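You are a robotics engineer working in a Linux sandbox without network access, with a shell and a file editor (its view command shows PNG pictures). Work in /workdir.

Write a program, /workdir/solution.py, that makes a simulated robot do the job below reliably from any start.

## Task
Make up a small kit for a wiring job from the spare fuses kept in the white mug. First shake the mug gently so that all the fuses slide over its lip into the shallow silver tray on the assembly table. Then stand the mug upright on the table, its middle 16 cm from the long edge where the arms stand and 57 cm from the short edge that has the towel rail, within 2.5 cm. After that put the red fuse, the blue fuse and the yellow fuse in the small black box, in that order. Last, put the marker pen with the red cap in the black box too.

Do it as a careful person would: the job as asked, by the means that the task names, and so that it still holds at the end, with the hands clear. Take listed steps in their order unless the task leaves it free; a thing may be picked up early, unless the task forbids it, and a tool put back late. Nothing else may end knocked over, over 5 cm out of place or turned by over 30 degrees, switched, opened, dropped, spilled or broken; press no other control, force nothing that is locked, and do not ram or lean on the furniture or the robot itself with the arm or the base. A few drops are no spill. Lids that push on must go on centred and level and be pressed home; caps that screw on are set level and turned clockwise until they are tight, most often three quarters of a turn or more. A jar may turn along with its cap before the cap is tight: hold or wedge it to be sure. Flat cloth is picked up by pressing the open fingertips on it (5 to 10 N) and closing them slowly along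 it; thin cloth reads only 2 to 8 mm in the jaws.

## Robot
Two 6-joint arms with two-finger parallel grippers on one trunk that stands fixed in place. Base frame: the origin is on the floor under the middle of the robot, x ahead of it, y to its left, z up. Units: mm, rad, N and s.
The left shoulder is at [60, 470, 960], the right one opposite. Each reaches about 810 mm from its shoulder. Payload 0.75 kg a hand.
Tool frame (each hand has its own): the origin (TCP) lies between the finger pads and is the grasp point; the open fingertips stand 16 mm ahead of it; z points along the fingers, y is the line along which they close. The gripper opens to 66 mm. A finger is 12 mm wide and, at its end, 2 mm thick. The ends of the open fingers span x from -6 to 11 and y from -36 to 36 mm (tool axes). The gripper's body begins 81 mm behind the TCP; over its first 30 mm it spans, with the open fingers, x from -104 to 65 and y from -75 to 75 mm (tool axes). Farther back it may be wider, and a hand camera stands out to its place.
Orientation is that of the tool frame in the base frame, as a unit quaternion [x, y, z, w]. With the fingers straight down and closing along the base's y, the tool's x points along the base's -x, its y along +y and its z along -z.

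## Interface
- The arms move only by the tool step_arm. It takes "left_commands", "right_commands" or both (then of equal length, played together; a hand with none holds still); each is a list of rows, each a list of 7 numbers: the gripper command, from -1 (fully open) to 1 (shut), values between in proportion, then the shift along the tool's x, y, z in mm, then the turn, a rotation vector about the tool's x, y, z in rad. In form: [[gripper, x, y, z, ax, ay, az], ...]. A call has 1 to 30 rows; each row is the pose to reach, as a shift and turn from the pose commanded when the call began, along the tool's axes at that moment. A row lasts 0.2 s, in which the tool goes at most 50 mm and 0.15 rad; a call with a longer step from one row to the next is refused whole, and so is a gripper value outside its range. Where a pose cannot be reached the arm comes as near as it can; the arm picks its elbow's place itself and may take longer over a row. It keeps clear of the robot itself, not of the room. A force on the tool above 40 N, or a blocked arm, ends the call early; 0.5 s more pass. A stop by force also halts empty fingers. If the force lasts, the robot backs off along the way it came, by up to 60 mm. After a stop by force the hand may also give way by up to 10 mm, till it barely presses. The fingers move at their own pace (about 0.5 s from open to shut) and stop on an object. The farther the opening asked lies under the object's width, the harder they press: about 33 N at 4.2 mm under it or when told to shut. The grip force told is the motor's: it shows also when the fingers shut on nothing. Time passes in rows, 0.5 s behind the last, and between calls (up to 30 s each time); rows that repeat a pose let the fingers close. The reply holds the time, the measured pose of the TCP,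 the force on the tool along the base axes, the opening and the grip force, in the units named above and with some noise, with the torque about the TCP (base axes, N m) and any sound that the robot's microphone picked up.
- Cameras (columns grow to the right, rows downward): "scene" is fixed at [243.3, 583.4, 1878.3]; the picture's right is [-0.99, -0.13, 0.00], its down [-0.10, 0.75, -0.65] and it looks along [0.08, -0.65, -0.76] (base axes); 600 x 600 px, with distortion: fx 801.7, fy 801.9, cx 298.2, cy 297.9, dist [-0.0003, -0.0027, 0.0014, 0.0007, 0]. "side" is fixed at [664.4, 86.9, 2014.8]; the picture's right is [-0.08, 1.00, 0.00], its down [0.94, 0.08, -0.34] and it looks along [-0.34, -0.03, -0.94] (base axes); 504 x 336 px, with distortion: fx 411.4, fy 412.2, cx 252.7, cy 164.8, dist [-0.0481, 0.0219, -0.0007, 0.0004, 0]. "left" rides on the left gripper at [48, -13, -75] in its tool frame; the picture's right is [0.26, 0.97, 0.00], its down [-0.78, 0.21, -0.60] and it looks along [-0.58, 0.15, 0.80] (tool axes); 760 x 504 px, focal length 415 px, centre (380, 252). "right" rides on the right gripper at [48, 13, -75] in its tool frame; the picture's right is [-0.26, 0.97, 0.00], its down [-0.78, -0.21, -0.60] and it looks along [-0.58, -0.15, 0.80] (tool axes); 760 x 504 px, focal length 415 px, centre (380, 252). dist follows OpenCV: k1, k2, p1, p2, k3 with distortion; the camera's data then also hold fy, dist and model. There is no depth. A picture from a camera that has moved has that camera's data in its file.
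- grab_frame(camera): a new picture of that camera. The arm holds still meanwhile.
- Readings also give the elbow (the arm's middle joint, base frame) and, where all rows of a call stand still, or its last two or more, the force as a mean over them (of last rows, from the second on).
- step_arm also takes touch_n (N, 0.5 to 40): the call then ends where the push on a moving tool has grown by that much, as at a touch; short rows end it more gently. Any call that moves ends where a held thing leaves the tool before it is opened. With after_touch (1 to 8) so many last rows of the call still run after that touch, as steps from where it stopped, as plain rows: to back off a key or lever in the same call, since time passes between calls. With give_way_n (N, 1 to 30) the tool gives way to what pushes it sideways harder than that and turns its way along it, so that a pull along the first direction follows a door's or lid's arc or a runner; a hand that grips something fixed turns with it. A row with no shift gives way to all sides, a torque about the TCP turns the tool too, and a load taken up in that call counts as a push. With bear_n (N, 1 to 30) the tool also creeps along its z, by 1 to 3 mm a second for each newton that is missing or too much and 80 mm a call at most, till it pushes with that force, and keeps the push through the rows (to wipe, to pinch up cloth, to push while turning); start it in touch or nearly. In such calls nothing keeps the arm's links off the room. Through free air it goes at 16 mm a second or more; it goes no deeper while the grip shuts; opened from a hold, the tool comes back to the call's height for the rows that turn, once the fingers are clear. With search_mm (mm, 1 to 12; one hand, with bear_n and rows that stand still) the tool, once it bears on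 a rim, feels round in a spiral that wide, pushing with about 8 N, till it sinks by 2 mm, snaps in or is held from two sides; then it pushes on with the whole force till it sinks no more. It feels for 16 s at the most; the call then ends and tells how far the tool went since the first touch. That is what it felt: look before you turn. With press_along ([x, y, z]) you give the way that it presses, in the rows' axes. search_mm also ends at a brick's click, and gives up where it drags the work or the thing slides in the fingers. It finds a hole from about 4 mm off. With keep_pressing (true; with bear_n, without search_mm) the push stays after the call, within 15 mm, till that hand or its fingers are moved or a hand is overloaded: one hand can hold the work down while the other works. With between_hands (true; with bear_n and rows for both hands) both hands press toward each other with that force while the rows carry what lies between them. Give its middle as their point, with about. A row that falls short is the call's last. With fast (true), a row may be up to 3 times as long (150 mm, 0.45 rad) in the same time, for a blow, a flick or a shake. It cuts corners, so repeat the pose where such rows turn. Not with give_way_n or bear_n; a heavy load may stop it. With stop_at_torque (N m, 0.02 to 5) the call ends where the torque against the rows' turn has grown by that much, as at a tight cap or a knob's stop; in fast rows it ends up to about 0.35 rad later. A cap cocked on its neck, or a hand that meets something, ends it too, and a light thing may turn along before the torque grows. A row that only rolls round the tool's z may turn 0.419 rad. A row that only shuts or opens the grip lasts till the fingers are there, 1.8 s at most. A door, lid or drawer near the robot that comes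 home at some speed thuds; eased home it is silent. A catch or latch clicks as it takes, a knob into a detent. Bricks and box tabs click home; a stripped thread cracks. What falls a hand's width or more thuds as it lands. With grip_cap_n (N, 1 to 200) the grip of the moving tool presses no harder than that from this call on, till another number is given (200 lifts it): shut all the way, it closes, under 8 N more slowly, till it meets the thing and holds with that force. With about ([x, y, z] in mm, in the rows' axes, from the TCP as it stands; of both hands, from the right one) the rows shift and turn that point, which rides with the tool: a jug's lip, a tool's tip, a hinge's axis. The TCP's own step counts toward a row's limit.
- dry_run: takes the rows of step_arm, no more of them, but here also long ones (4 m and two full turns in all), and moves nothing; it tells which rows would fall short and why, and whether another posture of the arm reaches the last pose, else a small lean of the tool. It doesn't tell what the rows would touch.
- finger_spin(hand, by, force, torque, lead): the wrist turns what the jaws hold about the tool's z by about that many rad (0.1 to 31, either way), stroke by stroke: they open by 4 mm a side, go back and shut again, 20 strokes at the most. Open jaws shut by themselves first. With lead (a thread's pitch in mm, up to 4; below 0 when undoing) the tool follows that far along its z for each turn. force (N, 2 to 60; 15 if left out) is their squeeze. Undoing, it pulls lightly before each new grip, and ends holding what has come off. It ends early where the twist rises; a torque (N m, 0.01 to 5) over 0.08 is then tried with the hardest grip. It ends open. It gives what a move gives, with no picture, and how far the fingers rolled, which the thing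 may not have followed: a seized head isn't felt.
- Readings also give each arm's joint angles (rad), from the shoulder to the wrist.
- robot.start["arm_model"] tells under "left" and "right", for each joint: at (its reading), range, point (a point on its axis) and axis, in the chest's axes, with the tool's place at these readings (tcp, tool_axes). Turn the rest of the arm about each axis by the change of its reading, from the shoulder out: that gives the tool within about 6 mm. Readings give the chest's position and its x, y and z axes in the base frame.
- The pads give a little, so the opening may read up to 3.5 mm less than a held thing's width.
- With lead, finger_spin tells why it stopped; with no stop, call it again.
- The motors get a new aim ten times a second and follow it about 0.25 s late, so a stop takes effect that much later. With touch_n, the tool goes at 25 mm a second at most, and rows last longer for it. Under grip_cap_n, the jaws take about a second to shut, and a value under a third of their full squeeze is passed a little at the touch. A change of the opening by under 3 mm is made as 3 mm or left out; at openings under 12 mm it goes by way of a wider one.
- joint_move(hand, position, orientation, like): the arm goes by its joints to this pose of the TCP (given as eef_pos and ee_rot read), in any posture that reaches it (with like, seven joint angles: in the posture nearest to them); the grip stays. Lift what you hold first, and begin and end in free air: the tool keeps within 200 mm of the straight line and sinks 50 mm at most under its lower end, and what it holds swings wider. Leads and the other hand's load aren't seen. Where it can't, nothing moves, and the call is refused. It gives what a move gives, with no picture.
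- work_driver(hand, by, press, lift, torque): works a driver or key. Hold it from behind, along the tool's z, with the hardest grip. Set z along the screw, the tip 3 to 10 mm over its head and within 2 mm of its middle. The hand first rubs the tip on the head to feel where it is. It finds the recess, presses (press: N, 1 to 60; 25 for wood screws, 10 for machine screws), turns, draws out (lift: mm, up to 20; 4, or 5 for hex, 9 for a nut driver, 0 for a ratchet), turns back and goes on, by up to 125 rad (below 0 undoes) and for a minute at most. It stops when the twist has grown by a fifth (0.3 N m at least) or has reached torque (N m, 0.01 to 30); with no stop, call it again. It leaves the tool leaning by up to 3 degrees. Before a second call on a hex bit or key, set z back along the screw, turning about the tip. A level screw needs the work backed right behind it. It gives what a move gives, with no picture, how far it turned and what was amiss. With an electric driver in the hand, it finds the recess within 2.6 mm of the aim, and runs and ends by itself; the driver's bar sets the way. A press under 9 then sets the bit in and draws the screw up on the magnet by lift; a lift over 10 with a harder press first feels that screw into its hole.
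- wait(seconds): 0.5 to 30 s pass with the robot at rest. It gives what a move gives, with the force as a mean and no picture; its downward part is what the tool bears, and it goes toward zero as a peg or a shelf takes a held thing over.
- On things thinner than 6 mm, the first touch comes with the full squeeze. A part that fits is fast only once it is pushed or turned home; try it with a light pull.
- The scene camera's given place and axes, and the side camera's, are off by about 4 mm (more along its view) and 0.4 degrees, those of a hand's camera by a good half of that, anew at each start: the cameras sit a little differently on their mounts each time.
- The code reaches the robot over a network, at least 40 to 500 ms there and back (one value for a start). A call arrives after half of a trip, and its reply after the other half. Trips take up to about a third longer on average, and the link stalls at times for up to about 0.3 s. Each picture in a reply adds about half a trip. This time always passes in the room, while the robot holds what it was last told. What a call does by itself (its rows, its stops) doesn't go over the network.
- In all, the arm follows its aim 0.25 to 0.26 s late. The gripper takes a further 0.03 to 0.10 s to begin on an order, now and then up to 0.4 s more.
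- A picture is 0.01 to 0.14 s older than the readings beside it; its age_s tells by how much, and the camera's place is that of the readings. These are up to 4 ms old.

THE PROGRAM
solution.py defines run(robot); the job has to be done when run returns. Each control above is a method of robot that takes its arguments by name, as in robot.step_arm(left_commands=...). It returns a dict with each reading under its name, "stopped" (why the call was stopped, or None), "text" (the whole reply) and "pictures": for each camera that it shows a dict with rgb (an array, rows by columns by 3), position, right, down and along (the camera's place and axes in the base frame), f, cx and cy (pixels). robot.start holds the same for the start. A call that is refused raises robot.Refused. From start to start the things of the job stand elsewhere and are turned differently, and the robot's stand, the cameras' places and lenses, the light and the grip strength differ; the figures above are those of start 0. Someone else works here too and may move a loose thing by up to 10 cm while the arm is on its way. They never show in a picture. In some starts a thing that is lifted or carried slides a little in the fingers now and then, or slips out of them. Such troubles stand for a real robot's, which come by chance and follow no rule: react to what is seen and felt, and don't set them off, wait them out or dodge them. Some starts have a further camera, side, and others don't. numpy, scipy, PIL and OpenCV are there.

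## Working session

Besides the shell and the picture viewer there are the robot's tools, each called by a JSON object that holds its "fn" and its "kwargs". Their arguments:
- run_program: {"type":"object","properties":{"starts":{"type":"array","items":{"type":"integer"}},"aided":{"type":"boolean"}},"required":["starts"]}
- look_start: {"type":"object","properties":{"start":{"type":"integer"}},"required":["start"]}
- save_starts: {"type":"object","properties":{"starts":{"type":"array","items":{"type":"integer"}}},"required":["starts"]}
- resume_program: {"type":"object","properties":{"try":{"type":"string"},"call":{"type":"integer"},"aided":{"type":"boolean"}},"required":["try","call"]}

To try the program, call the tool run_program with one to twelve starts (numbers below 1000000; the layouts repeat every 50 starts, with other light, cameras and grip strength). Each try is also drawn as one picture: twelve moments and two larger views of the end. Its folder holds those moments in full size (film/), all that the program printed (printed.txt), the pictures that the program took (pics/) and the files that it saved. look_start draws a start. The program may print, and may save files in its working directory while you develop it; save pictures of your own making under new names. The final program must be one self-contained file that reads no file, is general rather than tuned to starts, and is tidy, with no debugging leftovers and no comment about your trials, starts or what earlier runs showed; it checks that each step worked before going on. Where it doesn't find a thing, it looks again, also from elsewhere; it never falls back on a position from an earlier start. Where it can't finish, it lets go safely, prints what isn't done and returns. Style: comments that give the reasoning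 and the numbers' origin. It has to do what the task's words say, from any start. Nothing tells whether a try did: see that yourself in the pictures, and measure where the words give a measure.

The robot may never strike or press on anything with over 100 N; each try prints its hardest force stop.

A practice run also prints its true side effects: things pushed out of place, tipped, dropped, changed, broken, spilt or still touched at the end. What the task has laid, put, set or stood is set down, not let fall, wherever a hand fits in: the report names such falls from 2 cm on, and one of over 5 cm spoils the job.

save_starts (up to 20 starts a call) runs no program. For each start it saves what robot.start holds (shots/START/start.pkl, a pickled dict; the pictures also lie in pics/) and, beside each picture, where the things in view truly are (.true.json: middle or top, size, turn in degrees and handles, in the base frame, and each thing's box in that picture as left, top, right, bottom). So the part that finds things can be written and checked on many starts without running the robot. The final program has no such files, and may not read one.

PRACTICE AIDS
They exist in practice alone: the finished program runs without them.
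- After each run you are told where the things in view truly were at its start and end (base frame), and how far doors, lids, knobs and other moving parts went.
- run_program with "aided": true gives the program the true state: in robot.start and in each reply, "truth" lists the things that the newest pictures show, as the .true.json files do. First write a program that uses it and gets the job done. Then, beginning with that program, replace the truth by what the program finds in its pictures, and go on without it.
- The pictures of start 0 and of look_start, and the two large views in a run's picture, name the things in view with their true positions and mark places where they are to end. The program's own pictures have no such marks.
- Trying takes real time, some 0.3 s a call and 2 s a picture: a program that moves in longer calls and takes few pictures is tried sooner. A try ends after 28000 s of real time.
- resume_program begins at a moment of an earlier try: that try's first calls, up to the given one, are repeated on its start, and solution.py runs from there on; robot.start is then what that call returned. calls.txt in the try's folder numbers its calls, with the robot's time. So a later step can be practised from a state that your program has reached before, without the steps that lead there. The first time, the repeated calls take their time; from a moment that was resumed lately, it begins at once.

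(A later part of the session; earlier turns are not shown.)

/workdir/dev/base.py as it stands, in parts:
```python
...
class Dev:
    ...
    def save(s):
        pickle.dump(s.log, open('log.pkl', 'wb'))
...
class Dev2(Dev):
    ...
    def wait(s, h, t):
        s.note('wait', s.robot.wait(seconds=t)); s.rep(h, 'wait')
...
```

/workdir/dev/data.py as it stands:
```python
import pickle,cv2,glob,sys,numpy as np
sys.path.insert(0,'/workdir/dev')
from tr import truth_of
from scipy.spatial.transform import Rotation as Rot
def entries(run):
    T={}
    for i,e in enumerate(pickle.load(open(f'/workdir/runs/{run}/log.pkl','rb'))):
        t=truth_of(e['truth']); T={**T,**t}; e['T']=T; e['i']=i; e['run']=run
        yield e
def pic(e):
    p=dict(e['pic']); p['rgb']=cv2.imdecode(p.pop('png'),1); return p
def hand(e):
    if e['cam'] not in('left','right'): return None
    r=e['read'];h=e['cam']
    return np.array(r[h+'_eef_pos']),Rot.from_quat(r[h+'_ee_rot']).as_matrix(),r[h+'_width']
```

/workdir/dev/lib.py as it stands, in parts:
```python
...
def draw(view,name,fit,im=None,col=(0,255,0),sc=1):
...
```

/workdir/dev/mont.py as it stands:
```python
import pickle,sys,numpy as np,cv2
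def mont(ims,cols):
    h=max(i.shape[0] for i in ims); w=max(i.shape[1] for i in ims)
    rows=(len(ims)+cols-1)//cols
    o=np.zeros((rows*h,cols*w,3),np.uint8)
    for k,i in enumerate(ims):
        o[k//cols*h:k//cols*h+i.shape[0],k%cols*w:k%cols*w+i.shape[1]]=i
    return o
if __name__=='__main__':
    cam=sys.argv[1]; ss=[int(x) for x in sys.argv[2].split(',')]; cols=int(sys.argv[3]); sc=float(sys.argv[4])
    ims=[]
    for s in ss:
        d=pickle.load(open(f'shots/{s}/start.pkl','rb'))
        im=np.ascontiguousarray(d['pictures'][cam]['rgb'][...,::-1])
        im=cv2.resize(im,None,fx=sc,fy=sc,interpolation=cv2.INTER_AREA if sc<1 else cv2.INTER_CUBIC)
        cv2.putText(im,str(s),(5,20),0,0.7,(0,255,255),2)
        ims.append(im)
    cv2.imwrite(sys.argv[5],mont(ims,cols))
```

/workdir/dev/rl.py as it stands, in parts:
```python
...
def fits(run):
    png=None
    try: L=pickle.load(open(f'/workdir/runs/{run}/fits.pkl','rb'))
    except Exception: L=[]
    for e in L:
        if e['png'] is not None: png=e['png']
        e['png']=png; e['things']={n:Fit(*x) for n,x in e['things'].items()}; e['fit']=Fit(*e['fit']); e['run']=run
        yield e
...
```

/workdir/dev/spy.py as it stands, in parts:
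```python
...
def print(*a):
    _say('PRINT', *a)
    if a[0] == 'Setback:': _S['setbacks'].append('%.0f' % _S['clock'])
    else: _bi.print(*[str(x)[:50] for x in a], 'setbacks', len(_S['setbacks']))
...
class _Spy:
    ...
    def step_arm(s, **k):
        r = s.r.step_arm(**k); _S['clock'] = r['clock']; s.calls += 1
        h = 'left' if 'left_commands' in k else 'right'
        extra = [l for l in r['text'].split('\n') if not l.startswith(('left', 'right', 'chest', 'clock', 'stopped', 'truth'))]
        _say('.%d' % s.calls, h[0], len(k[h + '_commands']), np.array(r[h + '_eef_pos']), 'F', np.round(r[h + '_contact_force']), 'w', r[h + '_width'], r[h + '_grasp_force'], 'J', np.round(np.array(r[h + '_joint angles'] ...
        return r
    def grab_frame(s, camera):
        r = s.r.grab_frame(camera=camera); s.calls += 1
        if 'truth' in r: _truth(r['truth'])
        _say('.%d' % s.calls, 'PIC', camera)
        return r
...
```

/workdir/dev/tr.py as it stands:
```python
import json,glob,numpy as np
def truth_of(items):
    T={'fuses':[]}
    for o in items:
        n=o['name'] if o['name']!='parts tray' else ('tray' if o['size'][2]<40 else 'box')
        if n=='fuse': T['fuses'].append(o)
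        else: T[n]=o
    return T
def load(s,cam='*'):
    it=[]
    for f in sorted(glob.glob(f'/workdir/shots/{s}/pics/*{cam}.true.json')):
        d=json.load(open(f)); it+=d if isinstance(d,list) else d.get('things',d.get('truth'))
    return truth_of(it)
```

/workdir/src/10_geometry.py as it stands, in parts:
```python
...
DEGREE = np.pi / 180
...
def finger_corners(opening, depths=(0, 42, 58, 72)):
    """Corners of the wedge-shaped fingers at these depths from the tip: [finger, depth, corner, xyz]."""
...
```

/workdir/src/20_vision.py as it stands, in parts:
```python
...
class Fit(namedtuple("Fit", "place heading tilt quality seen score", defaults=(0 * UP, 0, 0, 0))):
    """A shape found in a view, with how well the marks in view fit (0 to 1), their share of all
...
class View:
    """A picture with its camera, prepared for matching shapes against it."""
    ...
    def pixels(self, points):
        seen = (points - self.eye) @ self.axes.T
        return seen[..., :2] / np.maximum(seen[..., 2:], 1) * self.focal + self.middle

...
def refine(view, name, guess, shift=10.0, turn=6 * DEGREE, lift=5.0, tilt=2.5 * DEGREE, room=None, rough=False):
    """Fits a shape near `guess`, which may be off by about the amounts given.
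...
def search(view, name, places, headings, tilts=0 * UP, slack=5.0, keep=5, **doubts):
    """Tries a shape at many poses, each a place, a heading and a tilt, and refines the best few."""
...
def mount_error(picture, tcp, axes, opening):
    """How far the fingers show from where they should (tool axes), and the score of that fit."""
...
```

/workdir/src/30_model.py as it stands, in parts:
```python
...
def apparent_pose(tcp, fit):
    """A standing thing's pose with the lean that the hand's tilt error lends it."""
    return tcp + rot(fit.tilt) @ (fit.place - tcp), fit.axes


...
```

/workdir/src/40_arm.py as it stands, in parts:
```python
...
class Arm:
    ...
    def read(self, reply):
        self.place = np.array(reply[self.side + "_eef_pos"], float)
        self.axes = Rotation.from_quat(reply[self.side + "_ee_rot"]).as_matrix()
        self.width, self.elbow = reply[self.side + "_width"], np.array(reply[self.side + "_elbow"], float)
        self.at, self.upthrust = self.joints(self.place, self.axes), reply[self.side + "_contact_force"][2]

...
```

```bash
cd /workdir; ls runs/051_start2068/pics/*.png | sed 's/.*\///; s/.png//' | head -34 | tr '\n' ' '; echo; sed -n 15,60p runs/051_start2068/calls.txt | tr '\n' ';'; sed -n 272,345p src/60_job.py
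```

```text
000_left 000_right 000_scene 000_side 004_scene 005_side 006_scene 009_left 011_left 014_scene 015_scene 018_right 023_right 025_right 037_right 041_scene 043_scene 045_scene 047_scene 049_scene 059_right 062_scene 063_side 066_right 068_right 071_right 075_left 080_scene 081_side 083_right 086_right 088_right 092_left 097_scene 
15 32.2 s step_arm;16 33.7 s step_arm;17 35.3 s step_arm;18 35.3 s grab_frame;19 38.3 s step_arm;20 38.4 s grab_frame;21 40.6 s step_arm;22 42.0 s step_arm;23 43.1 s step_arm;24 44.3 s step_arm;25 45.5 s step_arm;26 46.6 s step_arm;27 48.2 s step_arm;28 51.9 s step_arm;29 52.0 s grab_frame;30 54.5 s step_arm;31 59.3 s step_arm;32 59.3 s grab_frame;33 64.2 s step_arm;34 64.2 s grab_frame;35 67.0 s step_arm;36 67.1 s grab_frame;37 70.9 s step_arm;38 71.0 s grab_frame;39 73.8 s step_arm;40 73.8 s grab_frame;41 77.8 s step_arm;42 81.0 s step_arm;43 84.6 s step_arm;44 86.0 s step_arm;45 87.3 s step_arm;46 90.0 s step_arm;47 91.7 s step_arm;48 91.8 s grab_frame;49 102.9 s step_arm;50 103.0 s grab_frame;51 105.8 s grab_frame;52 109.7 s step_arm;53 109.7 s grab_frame;54 113.8 s step_arm;55 113.8 s grab_frame;56 117.9 s step_arm;57 118.0 s grab_frame;58 122.9 s step_arm;59 124.9 s step_arm;60 125.0 s grab_frame;        twin.take_on("mug", *pose_of("mug", mug))
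        cost = plan.cost + planner.path_cost(twin.joints(plan.place + shift, plan.axes)[None, None], 0)[0] / 4
        if to_pour:
            cost += planner.pour(upright_stance(mug.place + shift, mug.heading), self.things["tray"])[1]
        return cost

    def take_mug(self, shift, to_pour=False):
        """Lifts the mug by its handle and holds it over its place, `shift` away. Returns the arm."""
        arm, stood = min(self.arms, key=lambda arm: self.mug_cost(arm, shift, to_pour)), self.things["mug"].place
        self.locate(arm, "mug")
        if length((self.things["mug"].place - stood)[:2]) > 28:
            raise Setback("the mug has been moved")
        plan = self.planner(arm, ["mug"]).handle(self.things["mug"])
        place, axes = self.steer(arm, "mug", plan, (80, 40))
        mug = self.things["mug"]
        if arm.press(place, axes, -axes[:, 2]) > 10:
            raise Setback("a finger didn't get through the handle")
        arm.set_opening(0)
        if not 5 < arm.width < 18:    # the handle is 9 to 12 mm thick
            raise Setback("the fingers missed the handle")
        seen, leaning = apparent_pose(arm.place, mug)
        arm.take_on("mug", seen, leaning)
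        self.mug_goal, self.drift = (seen + shift, leaning), np.clip(mug.place - stood, -20, 20)
        self.stances, arm.way_out = [upright_stance(mug.place - self.drift, mug.heading)], None
        arm.line(arm.place + 60 * UP, axes, 6)
        self.check_grip(arm, arm.look())
        self.swing_mug(arm, upright_stance(mug.place - self.drift + shift, mug.heading), 12)
        del self.stances[0]
        return arm

    def swing_mug(self, arm, stance, pace, **options):
        """Goes from the last stance to this one, or joins that way bit by bit if the arm was stopped off it."""
        places, axes = mug_poses(np.linspace(self.stances[-1], stance, 25))
        path = arm.joints(*arm.holding_at(places + self.drift, axes))
        arm.follow((path + np.linspace(arm.at - path[0], 0, 25))[1:], pace, **options)
        self.stances.append(stance)

    def set_mug_down(self, arm):
        """Swings the mug back by way of the stance that the shaking began from, and stands it up."""
        while len(self.stances) > 1:
            earlier = self.stances[:-1][:2]
            self.swing_mug(arm, earlier[-1], 12)
            self.stances = earlier
        self.check_grip(arm, arm.look())
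        place, axes = arm.holding_at(*self.mug_goal)
        arm.line(place + 30 * UP, axes, 8)
        arm.way_out = place + 50 * UP, axes, 0
        if arm.press(place - 8 * UP, axes) > 27:
            self.mug_goal = self.mug_goal[0] + 8 * flat(heading_of(place - self.things["tray"].place)), self.mug_goal[1]
            raise Setback("something is in the mug's way")
        arm.set_opening(0, force=4, rows=6)    # a slack grip lets it settle on its foot
        self.things["mug"] = Fit(np.r_[arm.load_pose()[0][:2], TABLE], heading_of(self.mug_goal[1][:, 0]))
        arm.held, arm.way_out = None, (arm.place - 80 * axes[:, 2], axes, 0)
        arm.set_opening(34)    # the inner finger is then halfway between the handle and the wall
        arm.withdraw()

    def tray_stays(self, arm, first):
        """Whether the tray's edges still show as in the first view, where the arm doesn't hide them."""
        view, first = self.fixed_view("scene"), copy(first)
        arm.hide_in(view)
        first.open = view.open
        pose = pose_of("tray", self.things["tray"])
        before, now = (one.quality(SHAPES["tray"], *pose, 1.5)[0] for one in (first, view))
        return before - now < 0.22    # halfway from a true fit down to a chance one

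    def pour(self):
        """Shakes the mug out over the tray, as long as that is seen to stay put, and sets it down."""
        for arm in self.arms:
            if arm.held == "mug":
                self.set_mug_down(arm)
            elif arm.held:
                self.put(arm, "tray")
        if "shaken" in self.tried:
            self.park(self.left)
```

View /workdir/runs/051_start2068/film.png

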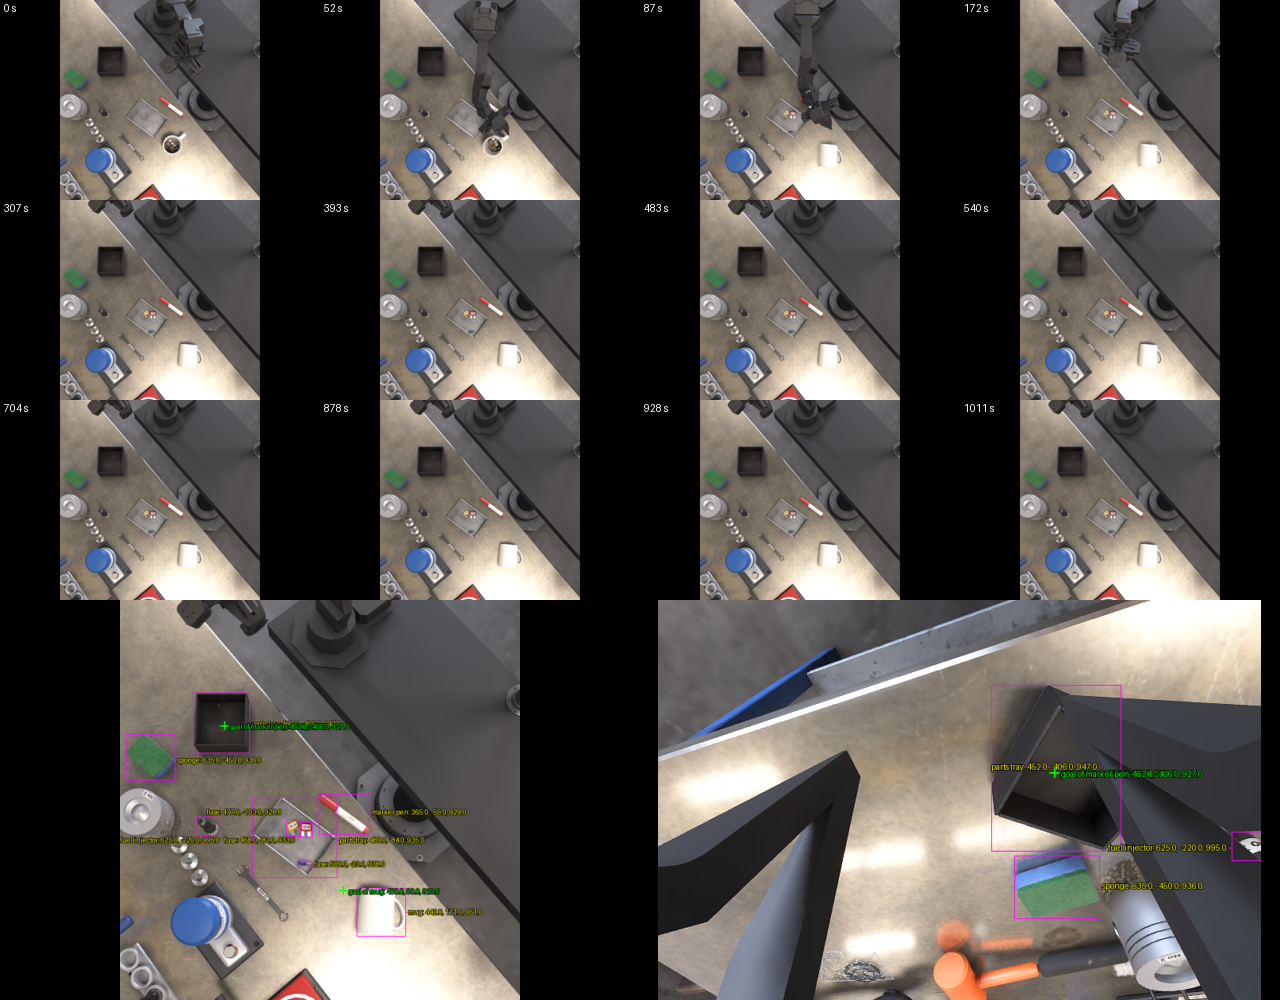

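```bash
cd /workdir; python - <<'EOF'
from PIL import Image, ImageDraw
r='/workdir/runs/051_start2068/pics/'
o=Image.new('RGB',(1500,700))
for i,n in enumerate(('023_right','025_right','037_right')):
    o.paste(Image.open(r+n+'.png').convert('RGB').resize((500,332)),(500*i,0))
for i,n in enumerate(('041','043','045','047','049')):
    o.paste(Image.open(r+n+'_scene.png').convert('RGB').crop((180,240,420,520)).resize((300,350),Image.LANCZOS),(300*i,340))
o.save('/workdir/v/a.png')
EOF
```

```text
(no output)
```

View /workdir/v/a.png

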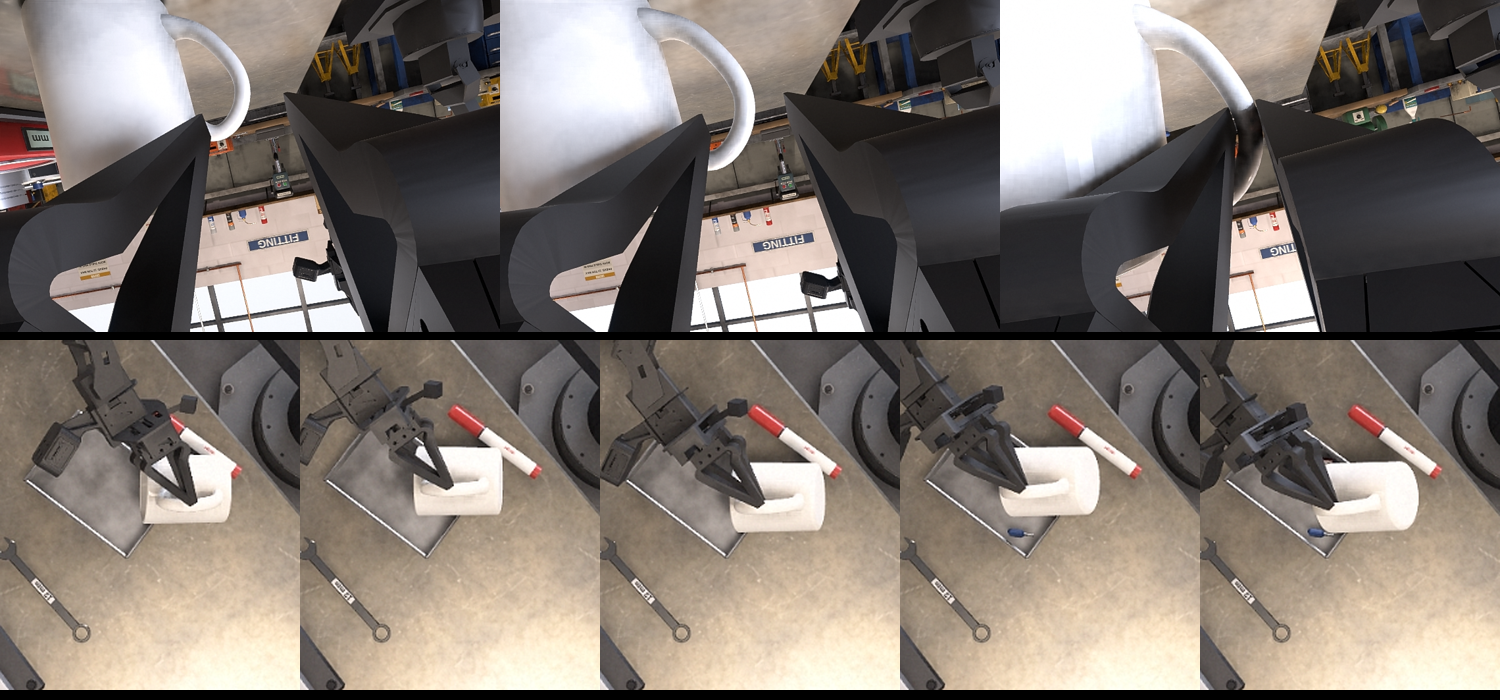

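```bash
cd /workdir; cp solution.py final_v2.py; cat > solution.py <<'EOF'
import numpy as np
from scipy.spatial.transform import Rotation as Ro
def run(robot):
    np.set_printoptions(precision=1, suppress=True)
    r = robot.wait(seconds=0.5); p = np.array(r['right_eef_pos']); R = Ro.from_quat(r['right_ee_rot']).as_matrix()
    t = robot.grab_frame(camera='scene')['truth']
    m = [o for o in t if o['name'] == 'mug'][0]
    print('tcp', p, r['right_ee_rot'], 'w', r['right_width'], r['right_grasp_force'], 'tool z', R[:, 2].round(2).tolist())
    print({k: v for k, v in m.items() if k not in ('box', 'name')}, 'in tool', (np.array(m['centre']) - p) @ R)
    robot.grab_frame(camera='right')
EOF
```

```text
(no output)
```

{"fn": "resume_program", "kwargs": {"try": "051_start2068", "call": 30, "aided": true}}

```text
start 2068: the program ran to its end; ended at 56 s after 3 calls; force stops 0; side effects: mug is still touched; picture: runs/052_start2068/film.png
truly, at the start (base frame, mm): mug middle [462.0, 80.0, 967.0], turned 180.0 degrees; parts tray middle [489.0, -84.0, 935.0], turned 104.0 degrees; assembly table top [732.0, -273.0, 920.0], turned -90.0 degrees; fuse middle [482.0, 68.0, 931.0], turned -90.0 degrees; parts tray middle [452.0, -406.0, 947.0], turned 51.0 degrees; fuse middle [482.0, 92.0, 936.0], turned -90.0 degrees; fuse middle [482.0, 95.0, 943.0], turned -98.0 degrees; marker pen middle [365.0, -55.0, 929.0], turned -76.0 degrees; radiator cap middle [620.0, 385.0, 935.0], turned -10.0 degrees; cap tester pump handle middle [706.0, 470.0, 1063.0], turned to -0.0 degrees (shut 0.0, open 35.0); fuel injector middle [625.0, -220.0, 995.0], turned -90.0 degrees
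truly, at the end (base frame, mm): mug middle [463.0, 84.0, 1026.0], turned 176.0 degrees; parts tray middle [489.0, -84.0, 935.0], turned 104.0 degrees; assembly table top [732.0, -273.0, 920.0], turned -90.0 degrees; fuse middle [481.0, 69.0, 989.0], turned -94.0 degrees; parts tray middle [452.0, -406.0, 947.0], turned 51.0 degrees; fuse middle [482.0, 93.0, 993.0], turned -93.0 degrees; fuse middle [484.0, 97.0, 1001.0], turned -101.0 degrees; marker pen middle [365.0, -55.0, 929.0], turned -76.0 degrees; spanner middle [625.0, -30.0, 923.0], turned -86.0 degrees; test port plug middle [750.0, 25.0, 973.0], turned -90.0 degrees; fitted oil filter middle [750.0, -60.0, 1028.0], turned -90.0 degrees; fuel injector middle [625.0, -220.0, 995.0], turned -90.0 degrees; radiator cap middle [620.0, 385.0, 935.0], turned -10.0 degrees; tappet middle [715.0, -150.0, 947.0], turned -90.0 degrees; ring filer crank middle [812.0, 143.0, 995.0], turned to 0.0 degrees (shut 0.0, open 360.0); cap tester pump handle middle [706.0, 470.0, 1063.0], turned to -0.0 degrees (shut 0.0, open 35.0)
truly, parts that move: cap tester pump handle turns from 0 (shut) to 35 (open) degrees: -0 at the start, -0 to -0 on the way, -0 at the end; cap tester bleed button slides from 0 (shut) to 6 (open) mm: -0 at the start, -0 to -0 on the way, -0 at the end; ring filer crank turns from 0 (shut) to 360 (open) degrees: 0 at the start, 0 to 0 on the way, 0 at the end
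tcp [ 415.3   72.4 1046.8] [0.66, -0.569, -0.319, -0.372] w 9.9 28.1 tool z [0.0, 0.85, -0.52]
{'centre': [463.0, 84.0, 1026.0], 'size': [116.0, 78.0, 95.0], 'yaw': 176.0, 'tilt': 1, 'foot_top_z': [977.0, 1075.0], 'handles': [[410.0, 88.0, 1035.0]]} in tool [ 18.7 -45.4  20.8]
```

{"fn": "resume_program", "kwargs": {"try": "051_start2068", "call": 42, "aided": true}}

```text
start 2068: the program ran to its end; ended at 82 s after 3 calls; force stops 0; side effects: mug tipped; mug is still touched; picture: runs/053_start2068/film.png
truly, at the start (base frame, mm): mug middle [462.0, 80.0, 967.0], turned 180.0 degrees; parts tray middle [489.0, -84.0, 935.0], turned 104.0 degrees; assembly table top [732.0, -273.0, 920.0], turned -90.0 degrees; fuse middle [482.0, 68.0, 931.0], turned -90.0 degrees; parts tray middle [452.0, -406.0, 947.0], turned 51.0 degrees; fuse middle [482.0, 92.0, 936.0], turned -90.0 degrees; fuse middle [482.0, 95.0, 943.0], turned -98.0 degrees; marker pen middle [365.0, -55.0, 929.0], turned -76.0 degrees; radiator cap middle [620.0, 385.0, 935.0], turned -10.0 degrees; cap tester pump handle middle [706.0, 470.0, 1063.0], turned to -0.0 degrees (shut 0.0, open 35.0); fuel injector middle [625.0, -220.0, 995.0], turned -90.0 degrees
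truly, at the end (base frame, mm): mug middle [419.0, -6.0, 1032.0], turned 64.0 degrees; parts tray middle [489.0, -84.0, 935.0], turned 104.0 degrees; assembly table top [732.0, -273.0, 920.0], turned -90.0 degrees; fuse middle [474.0, -143.0, 928.0], turned 59.0 degrees; parts tray middle [452.0, -406.0, 947.0], turned 51.0 degrees; fuse middle [491.0, -114.0, 928.0], turned 142.0 degrees; fuse middle [518.0, -69.0, 938.0], turned -121.0 degrees; marker pen middle [365.0, -55.0, 929.0], turned -76.0 degrees; spanner middle [625.0, -30.0, 923.0], turned -86.0 degrees; fuel injector middle [625.0, -220.0, 995.0], turned -90.0 degrees; fitted oil filter middle [750.0, -60.0, 1028.0], turned -90.0 degrees; test port plug middle [750.0, 25.0, 973.0], turned -90.0 degrees; tappet middle [715.0, -150.0, 947.0], turned -90.0 degrees; tappet middle [711.0, -195.0, 947.0], turned -90.0 degrees; tappet middle [707.0, -240.0, 947.0], turned -90.0 degrees; radiator cap middle [620.0, 385.0, 935.0], turned -10.0 degrees
truly, parts that move: cap tester pump handle turns from 0 (shut) to 35 (open) degrees: -0 at the start, -0 to -0 on the way, -0 at the end; ring filer crank turns from 0 (shut) to 360 (open) degrees: 0 at the start, 0 to 0 on the way, 0 at the end
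tcp [ 440.1   -5.8 1090.8] [0.025, 0.831, 0.555, 0.031] w 9.9 28.5 tool z [0.08, 0.92, -0.38]
{'centre': [419.0, -6.0, 1031.0], 'size': [116.0, 78.0, 95.0], 'yaw': 64.0, 'tilt': 84, 'foot_top_z': [957.0, 1105.0], 'handles': [[436.0, 11.0, 1080.0]]} in tool [ 22.4 -55.5  21. ]
```

```bash
cd /workdir; ls runs/053_start2068/pics | tail -6 | tr '\n' ' '; cat > dev/t_tip.py <<'EOF'
exec(open('/workdir/dev/lib.py').read())
import json
from PIL import Image
outs=[]
for run,tcp,q,handle in (('052',[415.3,72.4,1046.8],[0.66,-0.569,-0.319,-0.372],[410,88,1035]),('053',[440.1,-5.8,1090.8],[0.025,0.831,0.555,0.031],[436,11,1080])):
    f=sorted(glob.glob(f'/workdir/runs/{run}_start2068/pics/*_scene.png'))[-1]
    pic=json.load(open(f[:-4]+'.json')); pic['rgb']=np.array(Image.open(f).convert('RGB'))
    v=View(pic); R=Rotation.from_quat(q).as_matrix()
    c=v.pixels(np.array(tcp)[None])[0].astype(int); sc=6; h=55
    im=cv2.resize(v.rgb[c[1]-h:c[1]+h,c[0]-h:c[0]+h,::-1],None,fx=sc,fy=sc,interpolation=cv2.INTER_CUBIC)
    def dot(P,col):
        for p in v.pixels(np.atleast_2d(P)): cv2.circle(im,tuple(((p-c+h)*sc).astype(int)),3,col,-1)
    dot(tcp+finger_corners(9.9,(0,18,42)).reshape(-1,3)@R.T,(0,255,0)); dot(np.array(handle,float),(0,0,255))
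    outs.append(im)
cv2.imwrite('/workdir/v/a.png',np.hstack(outs))
EOF
python dev/t_tip.py; sed -n '/^def finger_corners/,/^def outline/p' src/10_geometry.py; grep -n "HANDLE\b" src/10_geometry.py
```

```text
059_scene.json 059_scene.png 060_right.json 060_right.png def finger_corners(opening, depths=(0, 42, 58, 72)):
    """Corners of the wedge-shaped fingers at these depths from the tip: [finger, depth, corner, xyz]."""
    sections = []
    for depth in depths:
        back, front = -2.5 - 0.19 * depth, np.interp(depth, (0, 42, 58, 72), (8.9, 17.7, 31, 33))
        inner, outer = 0.04 * depth, 1.2 + 0.37 * min(depth, 64)
        sections.append([[x, opening / 2 + y, 16 - depth]
                         for x, y in ((back, inner), (front, inner), (front, outer), (back, outer))])
    return np.array([sections, sections]) * [[[[1, -1, 1]]], [[[1, 1, 1]]]]
17:HANDLE = np.array([(r, 0, z) for r, z in (
```

View /workdir/v/a.png

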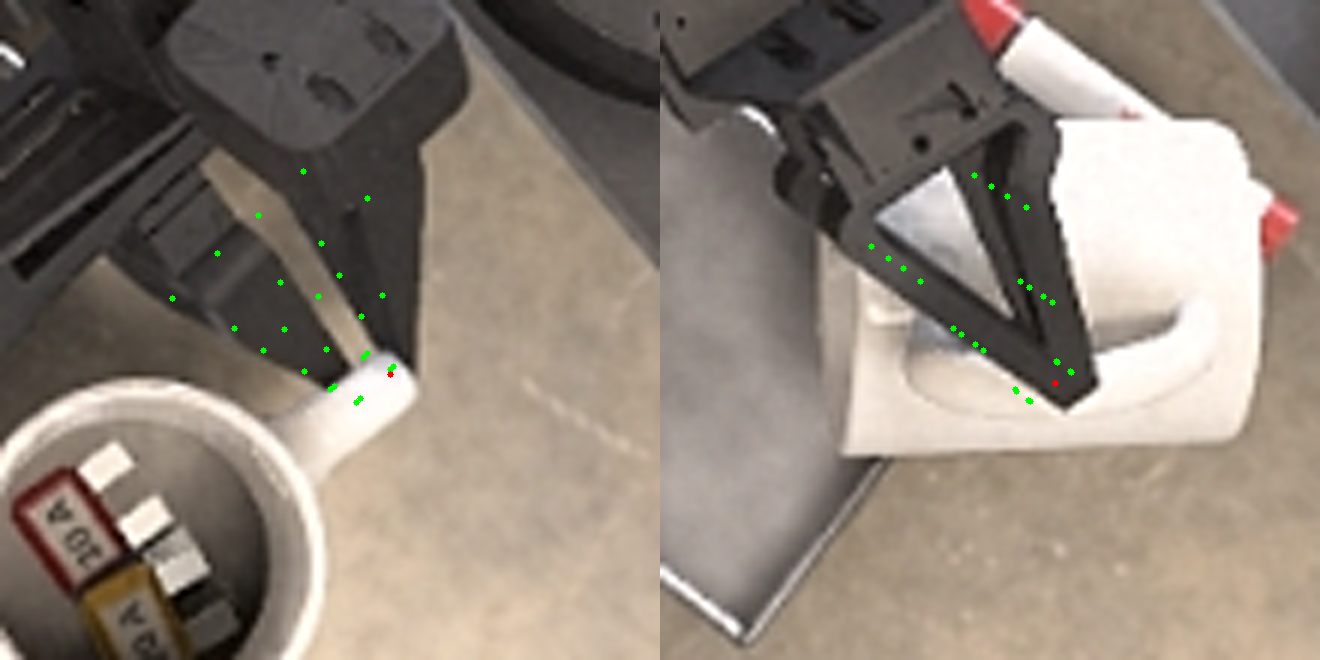

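```bash
cd /workdir; cp final_v2.py solution.py; sed -n 10,24p src/10_geometry.py; cat > dev/t_gd.py <<'EOF'
exec(open('/workdir/dev/lib.py').read())
import re
EAX={1:np.array([[-0.26,0.97,0],[-0.78,-0.21,-0.60],[-0.58,-0.15,0.80]]),-1:np.array([[0.26,0.97,0],[-0.78,0.21,-0.60],[-0.58,0.15,0.80]])}
rows=[]
for f in sorted(sum((glob.glob(f'/workdir/runs/{p}_start*/fits.pkl') for p in sys.argv[1:]),[])):
    log=pickle.load(open(f,'rb')); txt=open(f[:-8]+'log.txt').read()
    side=1 if re.search(r'steer (\w+) mug',txt).group(1)=='right' else -1
    short=float(re.search(r'press = (\S+)',txt).group(1))
    es=[e for e in log if e['f']=='refine' and e['name']=='mug'][:4]
    out=[]
    for e in es:
        R=e['axes'].T@EAX[side]; u,s,vt=np.linalg.svd(R); R=u@vt
        fit=Fit(*e['fit']); p,A=apparent_pose(e['pivot'],fit)
        seen=(p+A@[72.5,0,55]-e['pivot'])@R
        true=(np.array(e['T']['mug']['handles'][0])-e['pivot'])@R
        out.append((seen,true,fit.quality,e['T']['mug']['tilt']))
    if len(out)==4:
        rows.append([out[2][0][2],out[2][1][2],out[3][0][2],out[3][1][2]])
        print(f[14:27],side,'pitch %2.0f short %4.1f'%(np.degrees(np.arcsin(-R[2,2])),short),' | '.join('%5.1f %5.1f q%.2f'%(o[0][2],o[1][2],o[2]) for o in out),out[2][3])
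print(np.mean(rows,0),np.std(rows,0))
EOF
python dev/t_gd.py 045 046 047
```

```text
BOX_SIZE = np.array([130.0, 120.0, 55.0])
WALL, FLOOR = 3.5, 4.0                        # thickness, in both the tray and the box
MUG_RADIUS, MUG_HEIGHT = 39.0, 95.0
PEN_SIZE = np.array([135.0, 18.0, 18.0])
FUSE_BODY = np.array([29.0, 20.0, 8.0])       # the two blades stand out along its +y
BLADE = 12.0
# Centre line of the mug's handle, which defines the mug's +x.
HANDLE = np.array([(r, 0, z) for r, z in (
    (40, 79.5), (48, 80.3), (56, 78), (63.3, 73.3), (68.7, 66.6), (71.7, 58.5), (72, 50),
    (69.6, 42), (65.6, 35.2), (61, 29), (55.5, 23.2), (48.6, 18), (40, 14.5))])

# A box with its upright edges rounded by `radius`. Coming nearer than `margin` costs, and a touch
# costs `weight`. Throughout the planning, a cost of 1 is a blemish and one of 10 is a real risk.
Solid = namedtuple("Solid", "middle half margin weight radius axes", defaults=(0, 0, 0, np.eye(3)))

045_start1009 -1 pitch 29 short -0.2  83.1  74.7 q0.82 |  34.5  27.2 q0.80 |  -6.9  -1.0 q0.76 |  -9.1  -0.2 q0.80 12
045_start141/ -1 pitch 25 short  0.1  87.1  74.8 q0.89 |  34.5  23.7 q0.79 |  -3.5  -2.1 q0.76 |  -4.2  -1.5 q0.71 14
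045_start143/ -1 pitch 29 short  0.1  67.8  75.3 q0.86 |  34.7  42.7 q0.76 |  -3.2  17.3 q0.75 |  -4.1  16.8 q0.68 21
045_start167/ -1 pitch 31 short -0.2  67.1  76.3 q0.85 |  39.6  47.2 q0.87 |  -0.9  14.5 q0.78 |   0.1  15.7 q0.73 14
045_start209/ -1 pitch 27 short -0.0  85.6  75.8 q0.78 |  32.9  25.8 q0.76 |  -5.7  -4.1 q0.76 |  -6.8  -3.3 q0.76 10
045_start216/ -1 pitch 35 short -0.8  60.0  77.3 q0.88 |  36.0  52.2 q0.86 |  -5.3  21.7 q0.75 |  -2.2  21.5 q0.78 13
045_start226/ -1 pitch 28 short  0.7  89.9  82.5 q0.82 |  31.0  28.0 q0.78 |  -4.3   0.4 q0.79 |  -5.2   0.2 q0.72 9
045_start36/f -1 pitch 27 short  1.0  67.5  67.9 q0.89 |  36.7  36.3 q0.82 |  -4.3   0.2 q0.72 |  -7.3  -0.2 q0.65 15
045_start44/f -1 pitch 35 short -0.2  58.2  73.4 q0.89 |  38.8  52.1 q0.89 |  -4.1  20.9 q0.76 |  -1.4  20.4 q0.82 11
045_start49/f -1 pitch 28 short  0.4  86.4  77.0 q0.78 |  30.4  25.3 q0.77 |  -6.0  -4.7 q0.72 |  -3.9  -5.3 q0.71 15
045_start61/f -1 pitch 32 short  0.1  85.5  81.9 q0.80 |  35.2  32.5 q0.86 |  -5.8   0.8 q0.72 |  -6.3  -0.3 q0.79 15
045_start84/f -1 pitch 27 short  0.2  91.7  81.1 q0.82 |  33.3  24.8 q0.84 |  -4.6  -4.1 q0.73 |  -4.9  -4.0 q0.70 8
046_start1022 -1 pitch 27 short -0.0  78.4  82.0 q0.87 |  37.6  40.9 q0.89 |  -0.1  17.3 q0.75 |  -1.4  17.5 q0.76 9
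046_start1023 -1 pitch 11 short  0.7  93.7  75.2 q0.89 |  35.0  19.2 q0.87 |  -3.2 -11.3 q0.74 |  -5.3 -12.9 q0.76 15
046_start1024 -1 pitch 35 short  0.6  68.5  76.8 q0.92 |  40.2  46.5 q0.87 |   0.6  10.7 q0.75 |  -0.7  11.2 q0.86 13
046_start1025 1 pitch 32 short -1.7  73.2  75.9 q0.89 |  39.2  41.5 q0.92 |  -0.9   4.6 q0.81 |  -1.5   4.2 q0.86 16
046_start1026 -1 pitch 27 short  0.6  96.3  82.7 q0.84 |  38.0  25.5 q0.70 |  -7.3 -10.2 q0.73 | -11.1 -10.5 q0.75 15
046_start1027 -1 pitch 33 short  0.9  78.1  80.4 q0.86 |  40.0  42.3 q0.86 |   3.1  13.1 q0.74 |   5.8  12.9 q0.78 9
046_start1028 -1 pitch 28 short  0.1  73.8  80.3 q0.86 |  36.7  43.8 q0.89 |  -4.3  19.2 q0.77 |  -5.0  20.0 q0.79 9
046_start1029 -1 pitch 36 short  0.2  94.7  79.3 q0.84 |  37.4  23.3 q0.72 |  -4.1   3.6 q0.78 |  -3.5   4.0 q0.86 9
046_start1030 -1 pitch 36 short  0.2  78.0  81.6 q0.84 |  40.6  41.6 q0.89 |  -1.9   6.1 q0.77 |  -1.2   6.0 q0.83 13
046_start1031 1 pitch 26 short -0.5  88.6  78.8 q0.81 |  35.7  28.0 q0.88 |   0.5  -8.6 q0.89 |   1.2  -7.9 q0.83 15
046_start1032 1 pitch 34 short  0.3  74.1  78.7 q0.88 |  40.0  43.6 q0.90 |  -1.9   5.8 q0.91 |  -2.1   6.3 q0.87 16
046_start1033 -1 pitch 29 short  0.5  67.4  76.1 q0.87 |  38.7  46.4 q0.87 |  -2.2  12.1 q0.79 |  -5.0  13.7 q0.68 14
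047_start1034 -1 pitch 31 short -0.6  97.3  82.5 q0.85 |  34.3  21.8 q0.76 |  -3.8  -2.6 q0.73 |  -5.1  -2.2 q0.73 10
047_start1035 -1 pitch 21 short -0.1  92.8  81.8 q0.86 |  33.6  25.7 q0.80 |  -1.9  -2.5 q0.74 |  -0.4  -2.2 q0.72 15
047_start1036 -1 pitch 34 short -0.3  67.0  70.9 q0.91 |  39.4  42.7 q0.82 |   1.3   3.5 q0.74 |   1.2   3.9 q0.71 13
047_start1037 -1 pitch 31 short  0.7  83.8  73.1 q0.78 |  38.2  27.0 q0.80 |  -0.1  -4.4 q0.66 |  -0.9  -4.3 q0.65 14
047_start1038 -1 pitch 33 short  0.2  73.9  78.0 q0.79 |  39.6  43.3 q0.85 |  -3.6   5.9 q0.70 |  -4.8   8.9 q0.76 16
047_start1039 1 pitch 34 short  1.2  69.4  85.4 q0.92 |  38.6  55.0 q0.92 |   3.8  22.2 q0.89 |   6.3  21.4 q0.84 9
047_start1040 -1 pitch 35 short  0.2  68.9  81.6 q0.89 |  37.3  50.1 q0.90 |   0.8  18.9 q0.80 |   1.0  18.0 q0.81 16
047_start1041 -1 pitch 30 short -0.5  86.5  73.0 q0.89 |  35.7  24.8 q0.82 |  -1.3  -2.7 q0.74 |  -1.3  -2.3 q0.77 10
047_start1042 1 pitch 38 short  0.3  78.7  90.2 q0.91 |  38.0  49.6 q0.90 |   2.4  23.8 q0.85 |   3.0  20.9 q0.88 10
047_start1043 -1 pitch 30 short -0.1  68.0  78.7 q0.86 |  36.4  47.6 q0.82 |  -0.9  15.5 q0.72 |  -0.4  15.7 q0.64 12
047_start1044 -1 pitch 38 short  0.2  70.8  77.4 q0.91 |  37.3  43.4 q0.91 |  -2.5  20.0 q0.80 |   0.2  19.1 q0.85 11
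047_start1045 -1 pitch 27 short -1.3  71.5  83.4 q0.79 |  38.2  50.6 q0.85 |   0.5  15.6 q0.82 |   0.2  16.4 q0.68 11
[-2.3  6.5 -2.4  6.6] [ 2.8 10.3  3.7 10.2]
```

```bash
cd /workdir; cat > dev/t_tip2.py <<'EOF'
exec(open('/workdir/dev/lib.py').read())
import json
from PIL import Image
def load_pic(f):
    pic=json.load(open(f[:-4]+'.json')); pic['rgb']=np.array(Image.open(f).convert('RGB')); return pic
r='/workdir/runs/051_start2068/pics/'
p0=load_pic(r+'000_right.png'); print({k:v for k,v in p0.items() if k!='rgb'})
EYE=np.array([48,13,-75.]); EAX=np.array([[-0.26,0.97,0],[-0.78,-0.21,-0.60],[-0.58,-0.15,0.80]])
def hand(pic):
    A=np.array([pic['right'],pic['down'],pic['along']]); u,s,vt=np.linalg.svd(A.T@EAX); R=u@vt
    return np.array(pic['position'])-R@EYE,R
outs=[]
for n,w in (('018',66),('023',30),('025',30),('037',9.9)):
    pic=load_pic(r+n+'_right.png'); tcp,R=hand(pic)
    err,sc=mount_error(pic,tcp,R,w); print(n,'mount',err,sc)
    if n=='018': e0=err
    pic['position']=np.array(pic['position'])-R@e0
    v=View(pic,(tcp,R,w)); true=Fit(np.array([481.,80,920 if n!='037' else 978]),np.pi)
    fits=[refine(v,'mug',true,15,6*DEGREE,12,(3 if n!='037' else 8)*DEGREE) for _ in range(3)]
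    for f in fits:
        p,A=apparent_pose(tcp,f); print('   ',f.place,'h %.0f'%np.degrees(f.heading),np.degrees(f.tilt),'q %.2f s %.3f'%(f.quality,f.score),'bar in tool',(p+A@[72.5,0,55]-tcp)@R)
    outs.append(draw(v,'mug',max(fits,key=lambda f:f.score)))
cv2.imwrite('/workdir/v/a.png',np.vstack([np.hstack(outs[:2]),np.hstack(outs[2:])]))
EOF
python dev/t_tip2.py
```

```text
{'position': [211.9, -116.2, 1272.5], 'right': [0.2552, 0.9669, -0.0105], 'down': [0.7797, -0.1994, 0.5936], 'along': [0.5718, -0.1596, -0.8047], 'f': 414.9, 'cx': 380.0, 'cy': 252.0, 'age_s': 0.038}
018 mount [ 1.4  0.1 -0.3] 0.839180440850141
    [479.7  77.7 922.5] h 183 [0.6 2.4 0. ] q 0.79 s 0.749 bar in tool [-26.6  31.2  94.1]
    [479.7  77.5 922.5] h 183 [0.7 2.5 0. ] q 0.79 s 0.749 bar in tool [-26.6  31.4  93.8]
    [479.8  77.5 922.6] h 183 [0.7 2.5 0. ] q 0.79 s 0.750 bar in tool [-26.7  31.4  93.8]
023 mount [ 1.9  0.2 -1. ] 0.7924378835605631
    [485.4  77.1 931.9] h 180 [1.2 0.6 0. ] q 0.92 s 0.755 bar in tool [-7.3 -4.9 80. ]
    [485.3  76.7 931.4] h 180 [1.5 0.4 0. ] q 0.92 s 0.755 bar in tool [-7.2 -4.9 80.1]
    [485.4  76.9 931.7] h 180 [1.3 0.6 0. ] q 0.92 s 0.755 bar in tool [-7.3 -4.9 79.8]
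025 mount [ 2.3  0.4 -2.4] 0.7303258699055031
    [485.7  78.  931.4] h 181 [ 0.2 -0.2  0. ] q 0.93 s 0.742 bar in tool [ 0.1 -0.9 41.1]
    [485.7  78.  931.4] h 181 [ 0.2 -0.2  0. ] q 0.93 s 0.742 bar in tool [ 0.1 -1.  41.1]
    [485.7  77.9 931.4] h 181 [ 0.2 -0.2  0. ] q 0.93 s 0.742 bar in tool [ 0.1 -0.9 41.1]
037 mount [1.3 0.4 1. ] 0.6811174627053346
    [485.1  78.7 973.2] h 181 [-0.5  9.7  0. ] q 0.89 s 0.697 bar in tool [2.3 2.  1.5]
    [487.7  88.4 964.7] h 180 [-0.8  5.1  0. ] q 0.90 s 0.699 bar in tool [ 3.9 -0.9 16.2]
    [487.9  91.4 963.1] h 179 [-1.7  4.1  0. ] q 0.91 s 0.703 bar in tool [ 3.5 -1.5 20.3]
```

View /workdir/v/a.png

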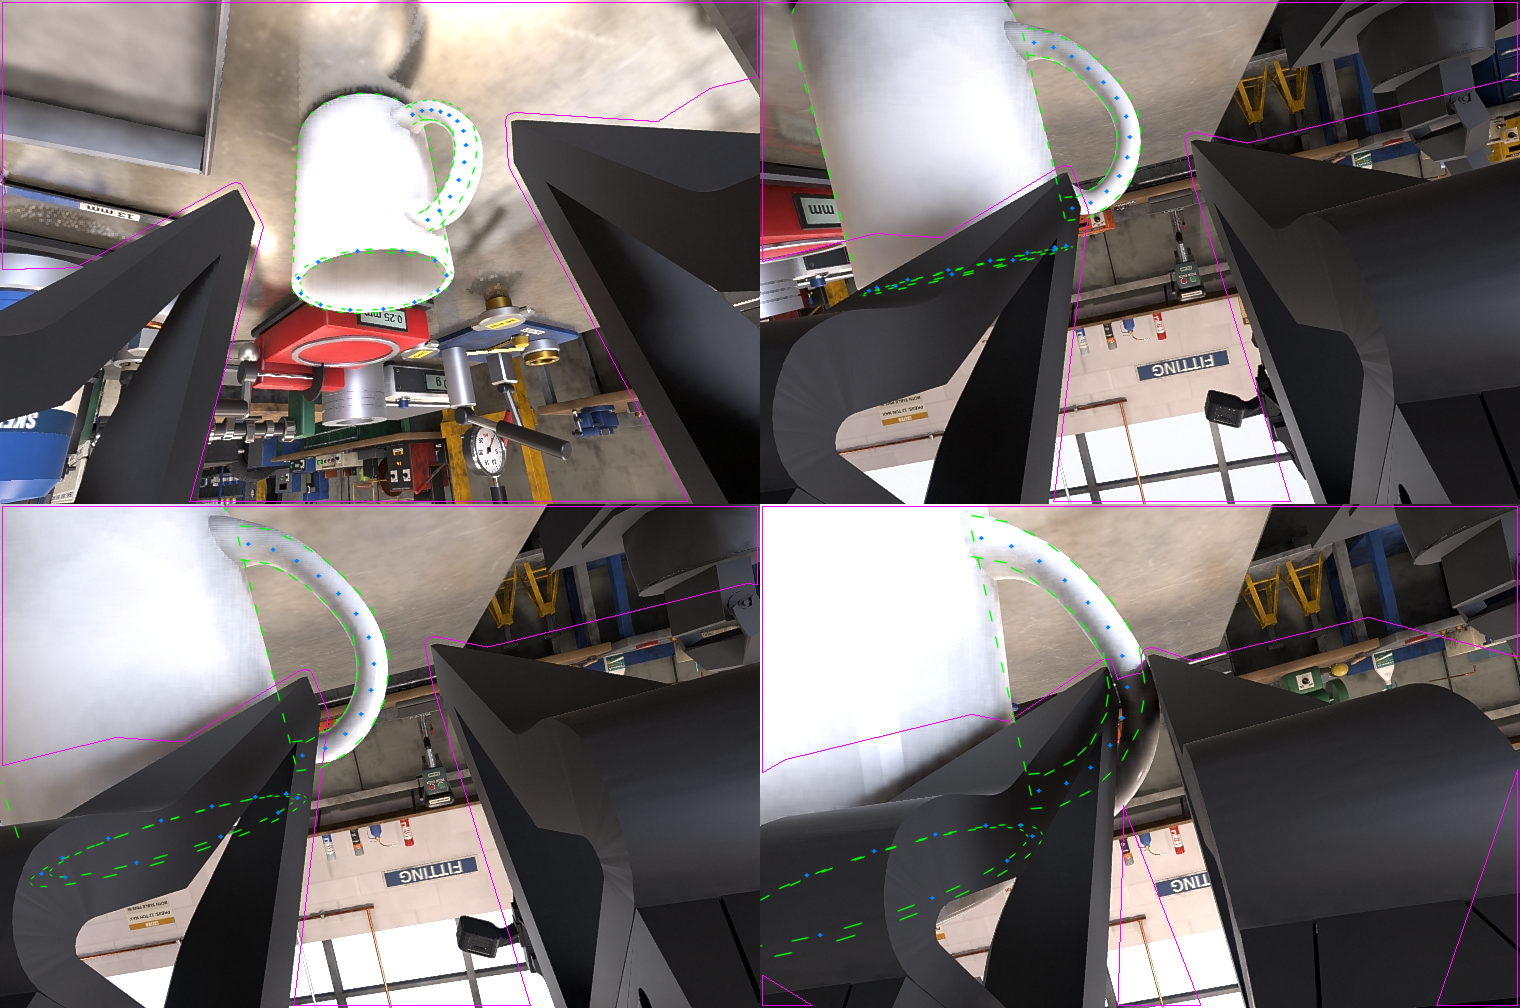

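```bash
cd /workdir; cat > solution.py <<'EOF'
import numpy as np
from scipy.spatial.transform import Rotation as Ro
def run(robot):
    np.set_printoptions(precision=1, suppress=True)
    def show(tag, r):
        p = np.array(r['right_eef_pos']); R = Ro.from_quat(r['right_ee_rot']).as_matrix()
        m = [o for o in robot.grab_frame(camera='scene')['truth'] if o['name'] == 'mug'][0]
        robot.grab_frame(camera='right')
        print(tag, 'tcp', p, 'w', r['right_width'], 'mug', m['centre'], m['yaw'], m['tilt'], m['handles'], 'bar in tool', (np.array(m['handles'][0]) - p) @ R)
        return R
    R = show('open', robot.wait(seconds=0.5))
    show('shut', robot.step_arm(right_commands=[[1, 0, 0, 0, 0, 0, 0]] * 4, grip_cap_n=200))
    for i in range(3):
        up = np.array([0, 0, 1.]) @ R
        show('up', robot.step_arm(right_commands=[[1, *(up * d), 0, 0, 0] for d in (5, 10, 15, 20, 20)]))
EOF
```

```text
(no output)
```

{"fn": "resume_program", "kwargs": {"try": "051_start2068", "call": 26, "aided": true}}

```text
start 2068: the program ran to its end; ended at 55 s after 15 calls; force stops 0; side effects: mug is still touched; picture: runs/054_start2068/film.png
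truly, at the start (base frame, mm): mug middle [462.0, 80.0, 967.0], turned 180.0 degrees; parts tray middle [489.0, -84.0, 935.0], turned 104.0 degrees; assembly table top [732.0, -273.0, 920.0], turned -90.0 degrees; fuse middle [482.0, 68.0, 931.0], turned -90.0 degrees; parts tray middle [452.0, -406.0, 947.0], turned 51.0 degrees; fuse middle [482.0, 92.0, 936.0], turned -90.0 degrees; fuse middle [482.0, 95.0, 943.0], turned -98.0 degrees; marker pen middle [365.0, -55.0, 929.0], turned -76.0 degrees; radiator cap middle [620.0, 385.0, 935.0], turned -10.0 degrees; cap tester pump handle middle [706.0, 470.0, 1063.0], turned to -0.0 degrees (shut 0.0, open 35.0); fuel injector middle [625.0, -220.0, 995.0], turned -90.0 degrees
truly, at the end (base frame, mm): mug middle [460.0, 87.0, 988.0], turned 173.0 degrees; parts tray middle [489.0, -84.0, 935.0], turned 104.0 degrees; assembly table top [732.0, -273.0, 920.0], turned -90.0 degrees; fuse middle [471.0, 71.0, 950.0], turned -96.0 degrees; parts tray middle [452.0, -406.0, 947.0], turned 51.0 degrees; fuse middle [474.0, 96.0, 953.0], turned -93.0 degrees; fuse middle [477.0, 99.0, 960.0], turned -99.0 degrees; marker pen middle [365.0, -55.0, 929.0], turned -76.0 degrees; spanner middle [625.0, -30.0, 923.0], turned -86.0 degrees; test port plug middle [750.0, 25.0, 973.0], turned -90.0 degrees; fitted oil filter middle [750.0, -60.0, 1028.0], turned -90.0 degrees; fuel injector middle [625.0, -220.0, 995.0], turned -90.0 degrees; radiator cap middle [620.0, 385.0, 935.0], turned -10.0 degrees; tappet middle [715.0, -150.0, 947.0], turned -90.0 degrees; ring filer crank middle [812.0, 143.0, 995.0], turned to 0.0 degrees (shut 0.0, open 360.0); tappet middle [711.0, -195.0, 947.0], turned -90.0 degrees
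truly, parts that move: cap tester pump handle turns from 0 (shut) to 35 (open) degrees: -0 at the start, -0 to -0 on the way, -0 at the end; cap tester bleed button slides from 0 (shut) to 6 (open) mm: -0 at the start, -0 to -0 on the way, -0 at the end; ring filer crank turns from 0 (shut) to 360 (open) degrees: 0 at the start, 0 to 0 on the way, 0 at the end
open tcp [413.1  75.2 986.9] w 29.9 mug [462.0, 85.0, 967.0] 174.0 0 [[409.0, 90.0, 975.0]] bar in tool [ 2.8  3.4 18.9]
shut tcp [414.4  76.2 989.7] w 11.3 mug [460.0, 86.0, 969.0] 174.0 1 [[407.0, 91.0, 978.0]] bar in tool [ 2.5  6.8 18.9]
up tcp [417.6  75.4 997.5] w 10.1 mug [463.0, 86.0, 972.0] 175.0 6 [[411.0, 91.0, 985.0]] bar in tool [ 2.5  6.  20. ]
up tcp [ 415.    76.4 1003.9] w 9.9 mug [460.0, 86.0, 975.0] 174.0 9 [[408.0, 92.0, 991.0]] bar in tool [ 2.7  6.  20.4]
up tcp [ 415.5   77.4 1018.1] w 9.9 mug [460.0, 87.0, 988.0] 173.0 10 [[409.0, 93.0, 1006.0]] bar in tool [ 2.   5.4 20. ]
```

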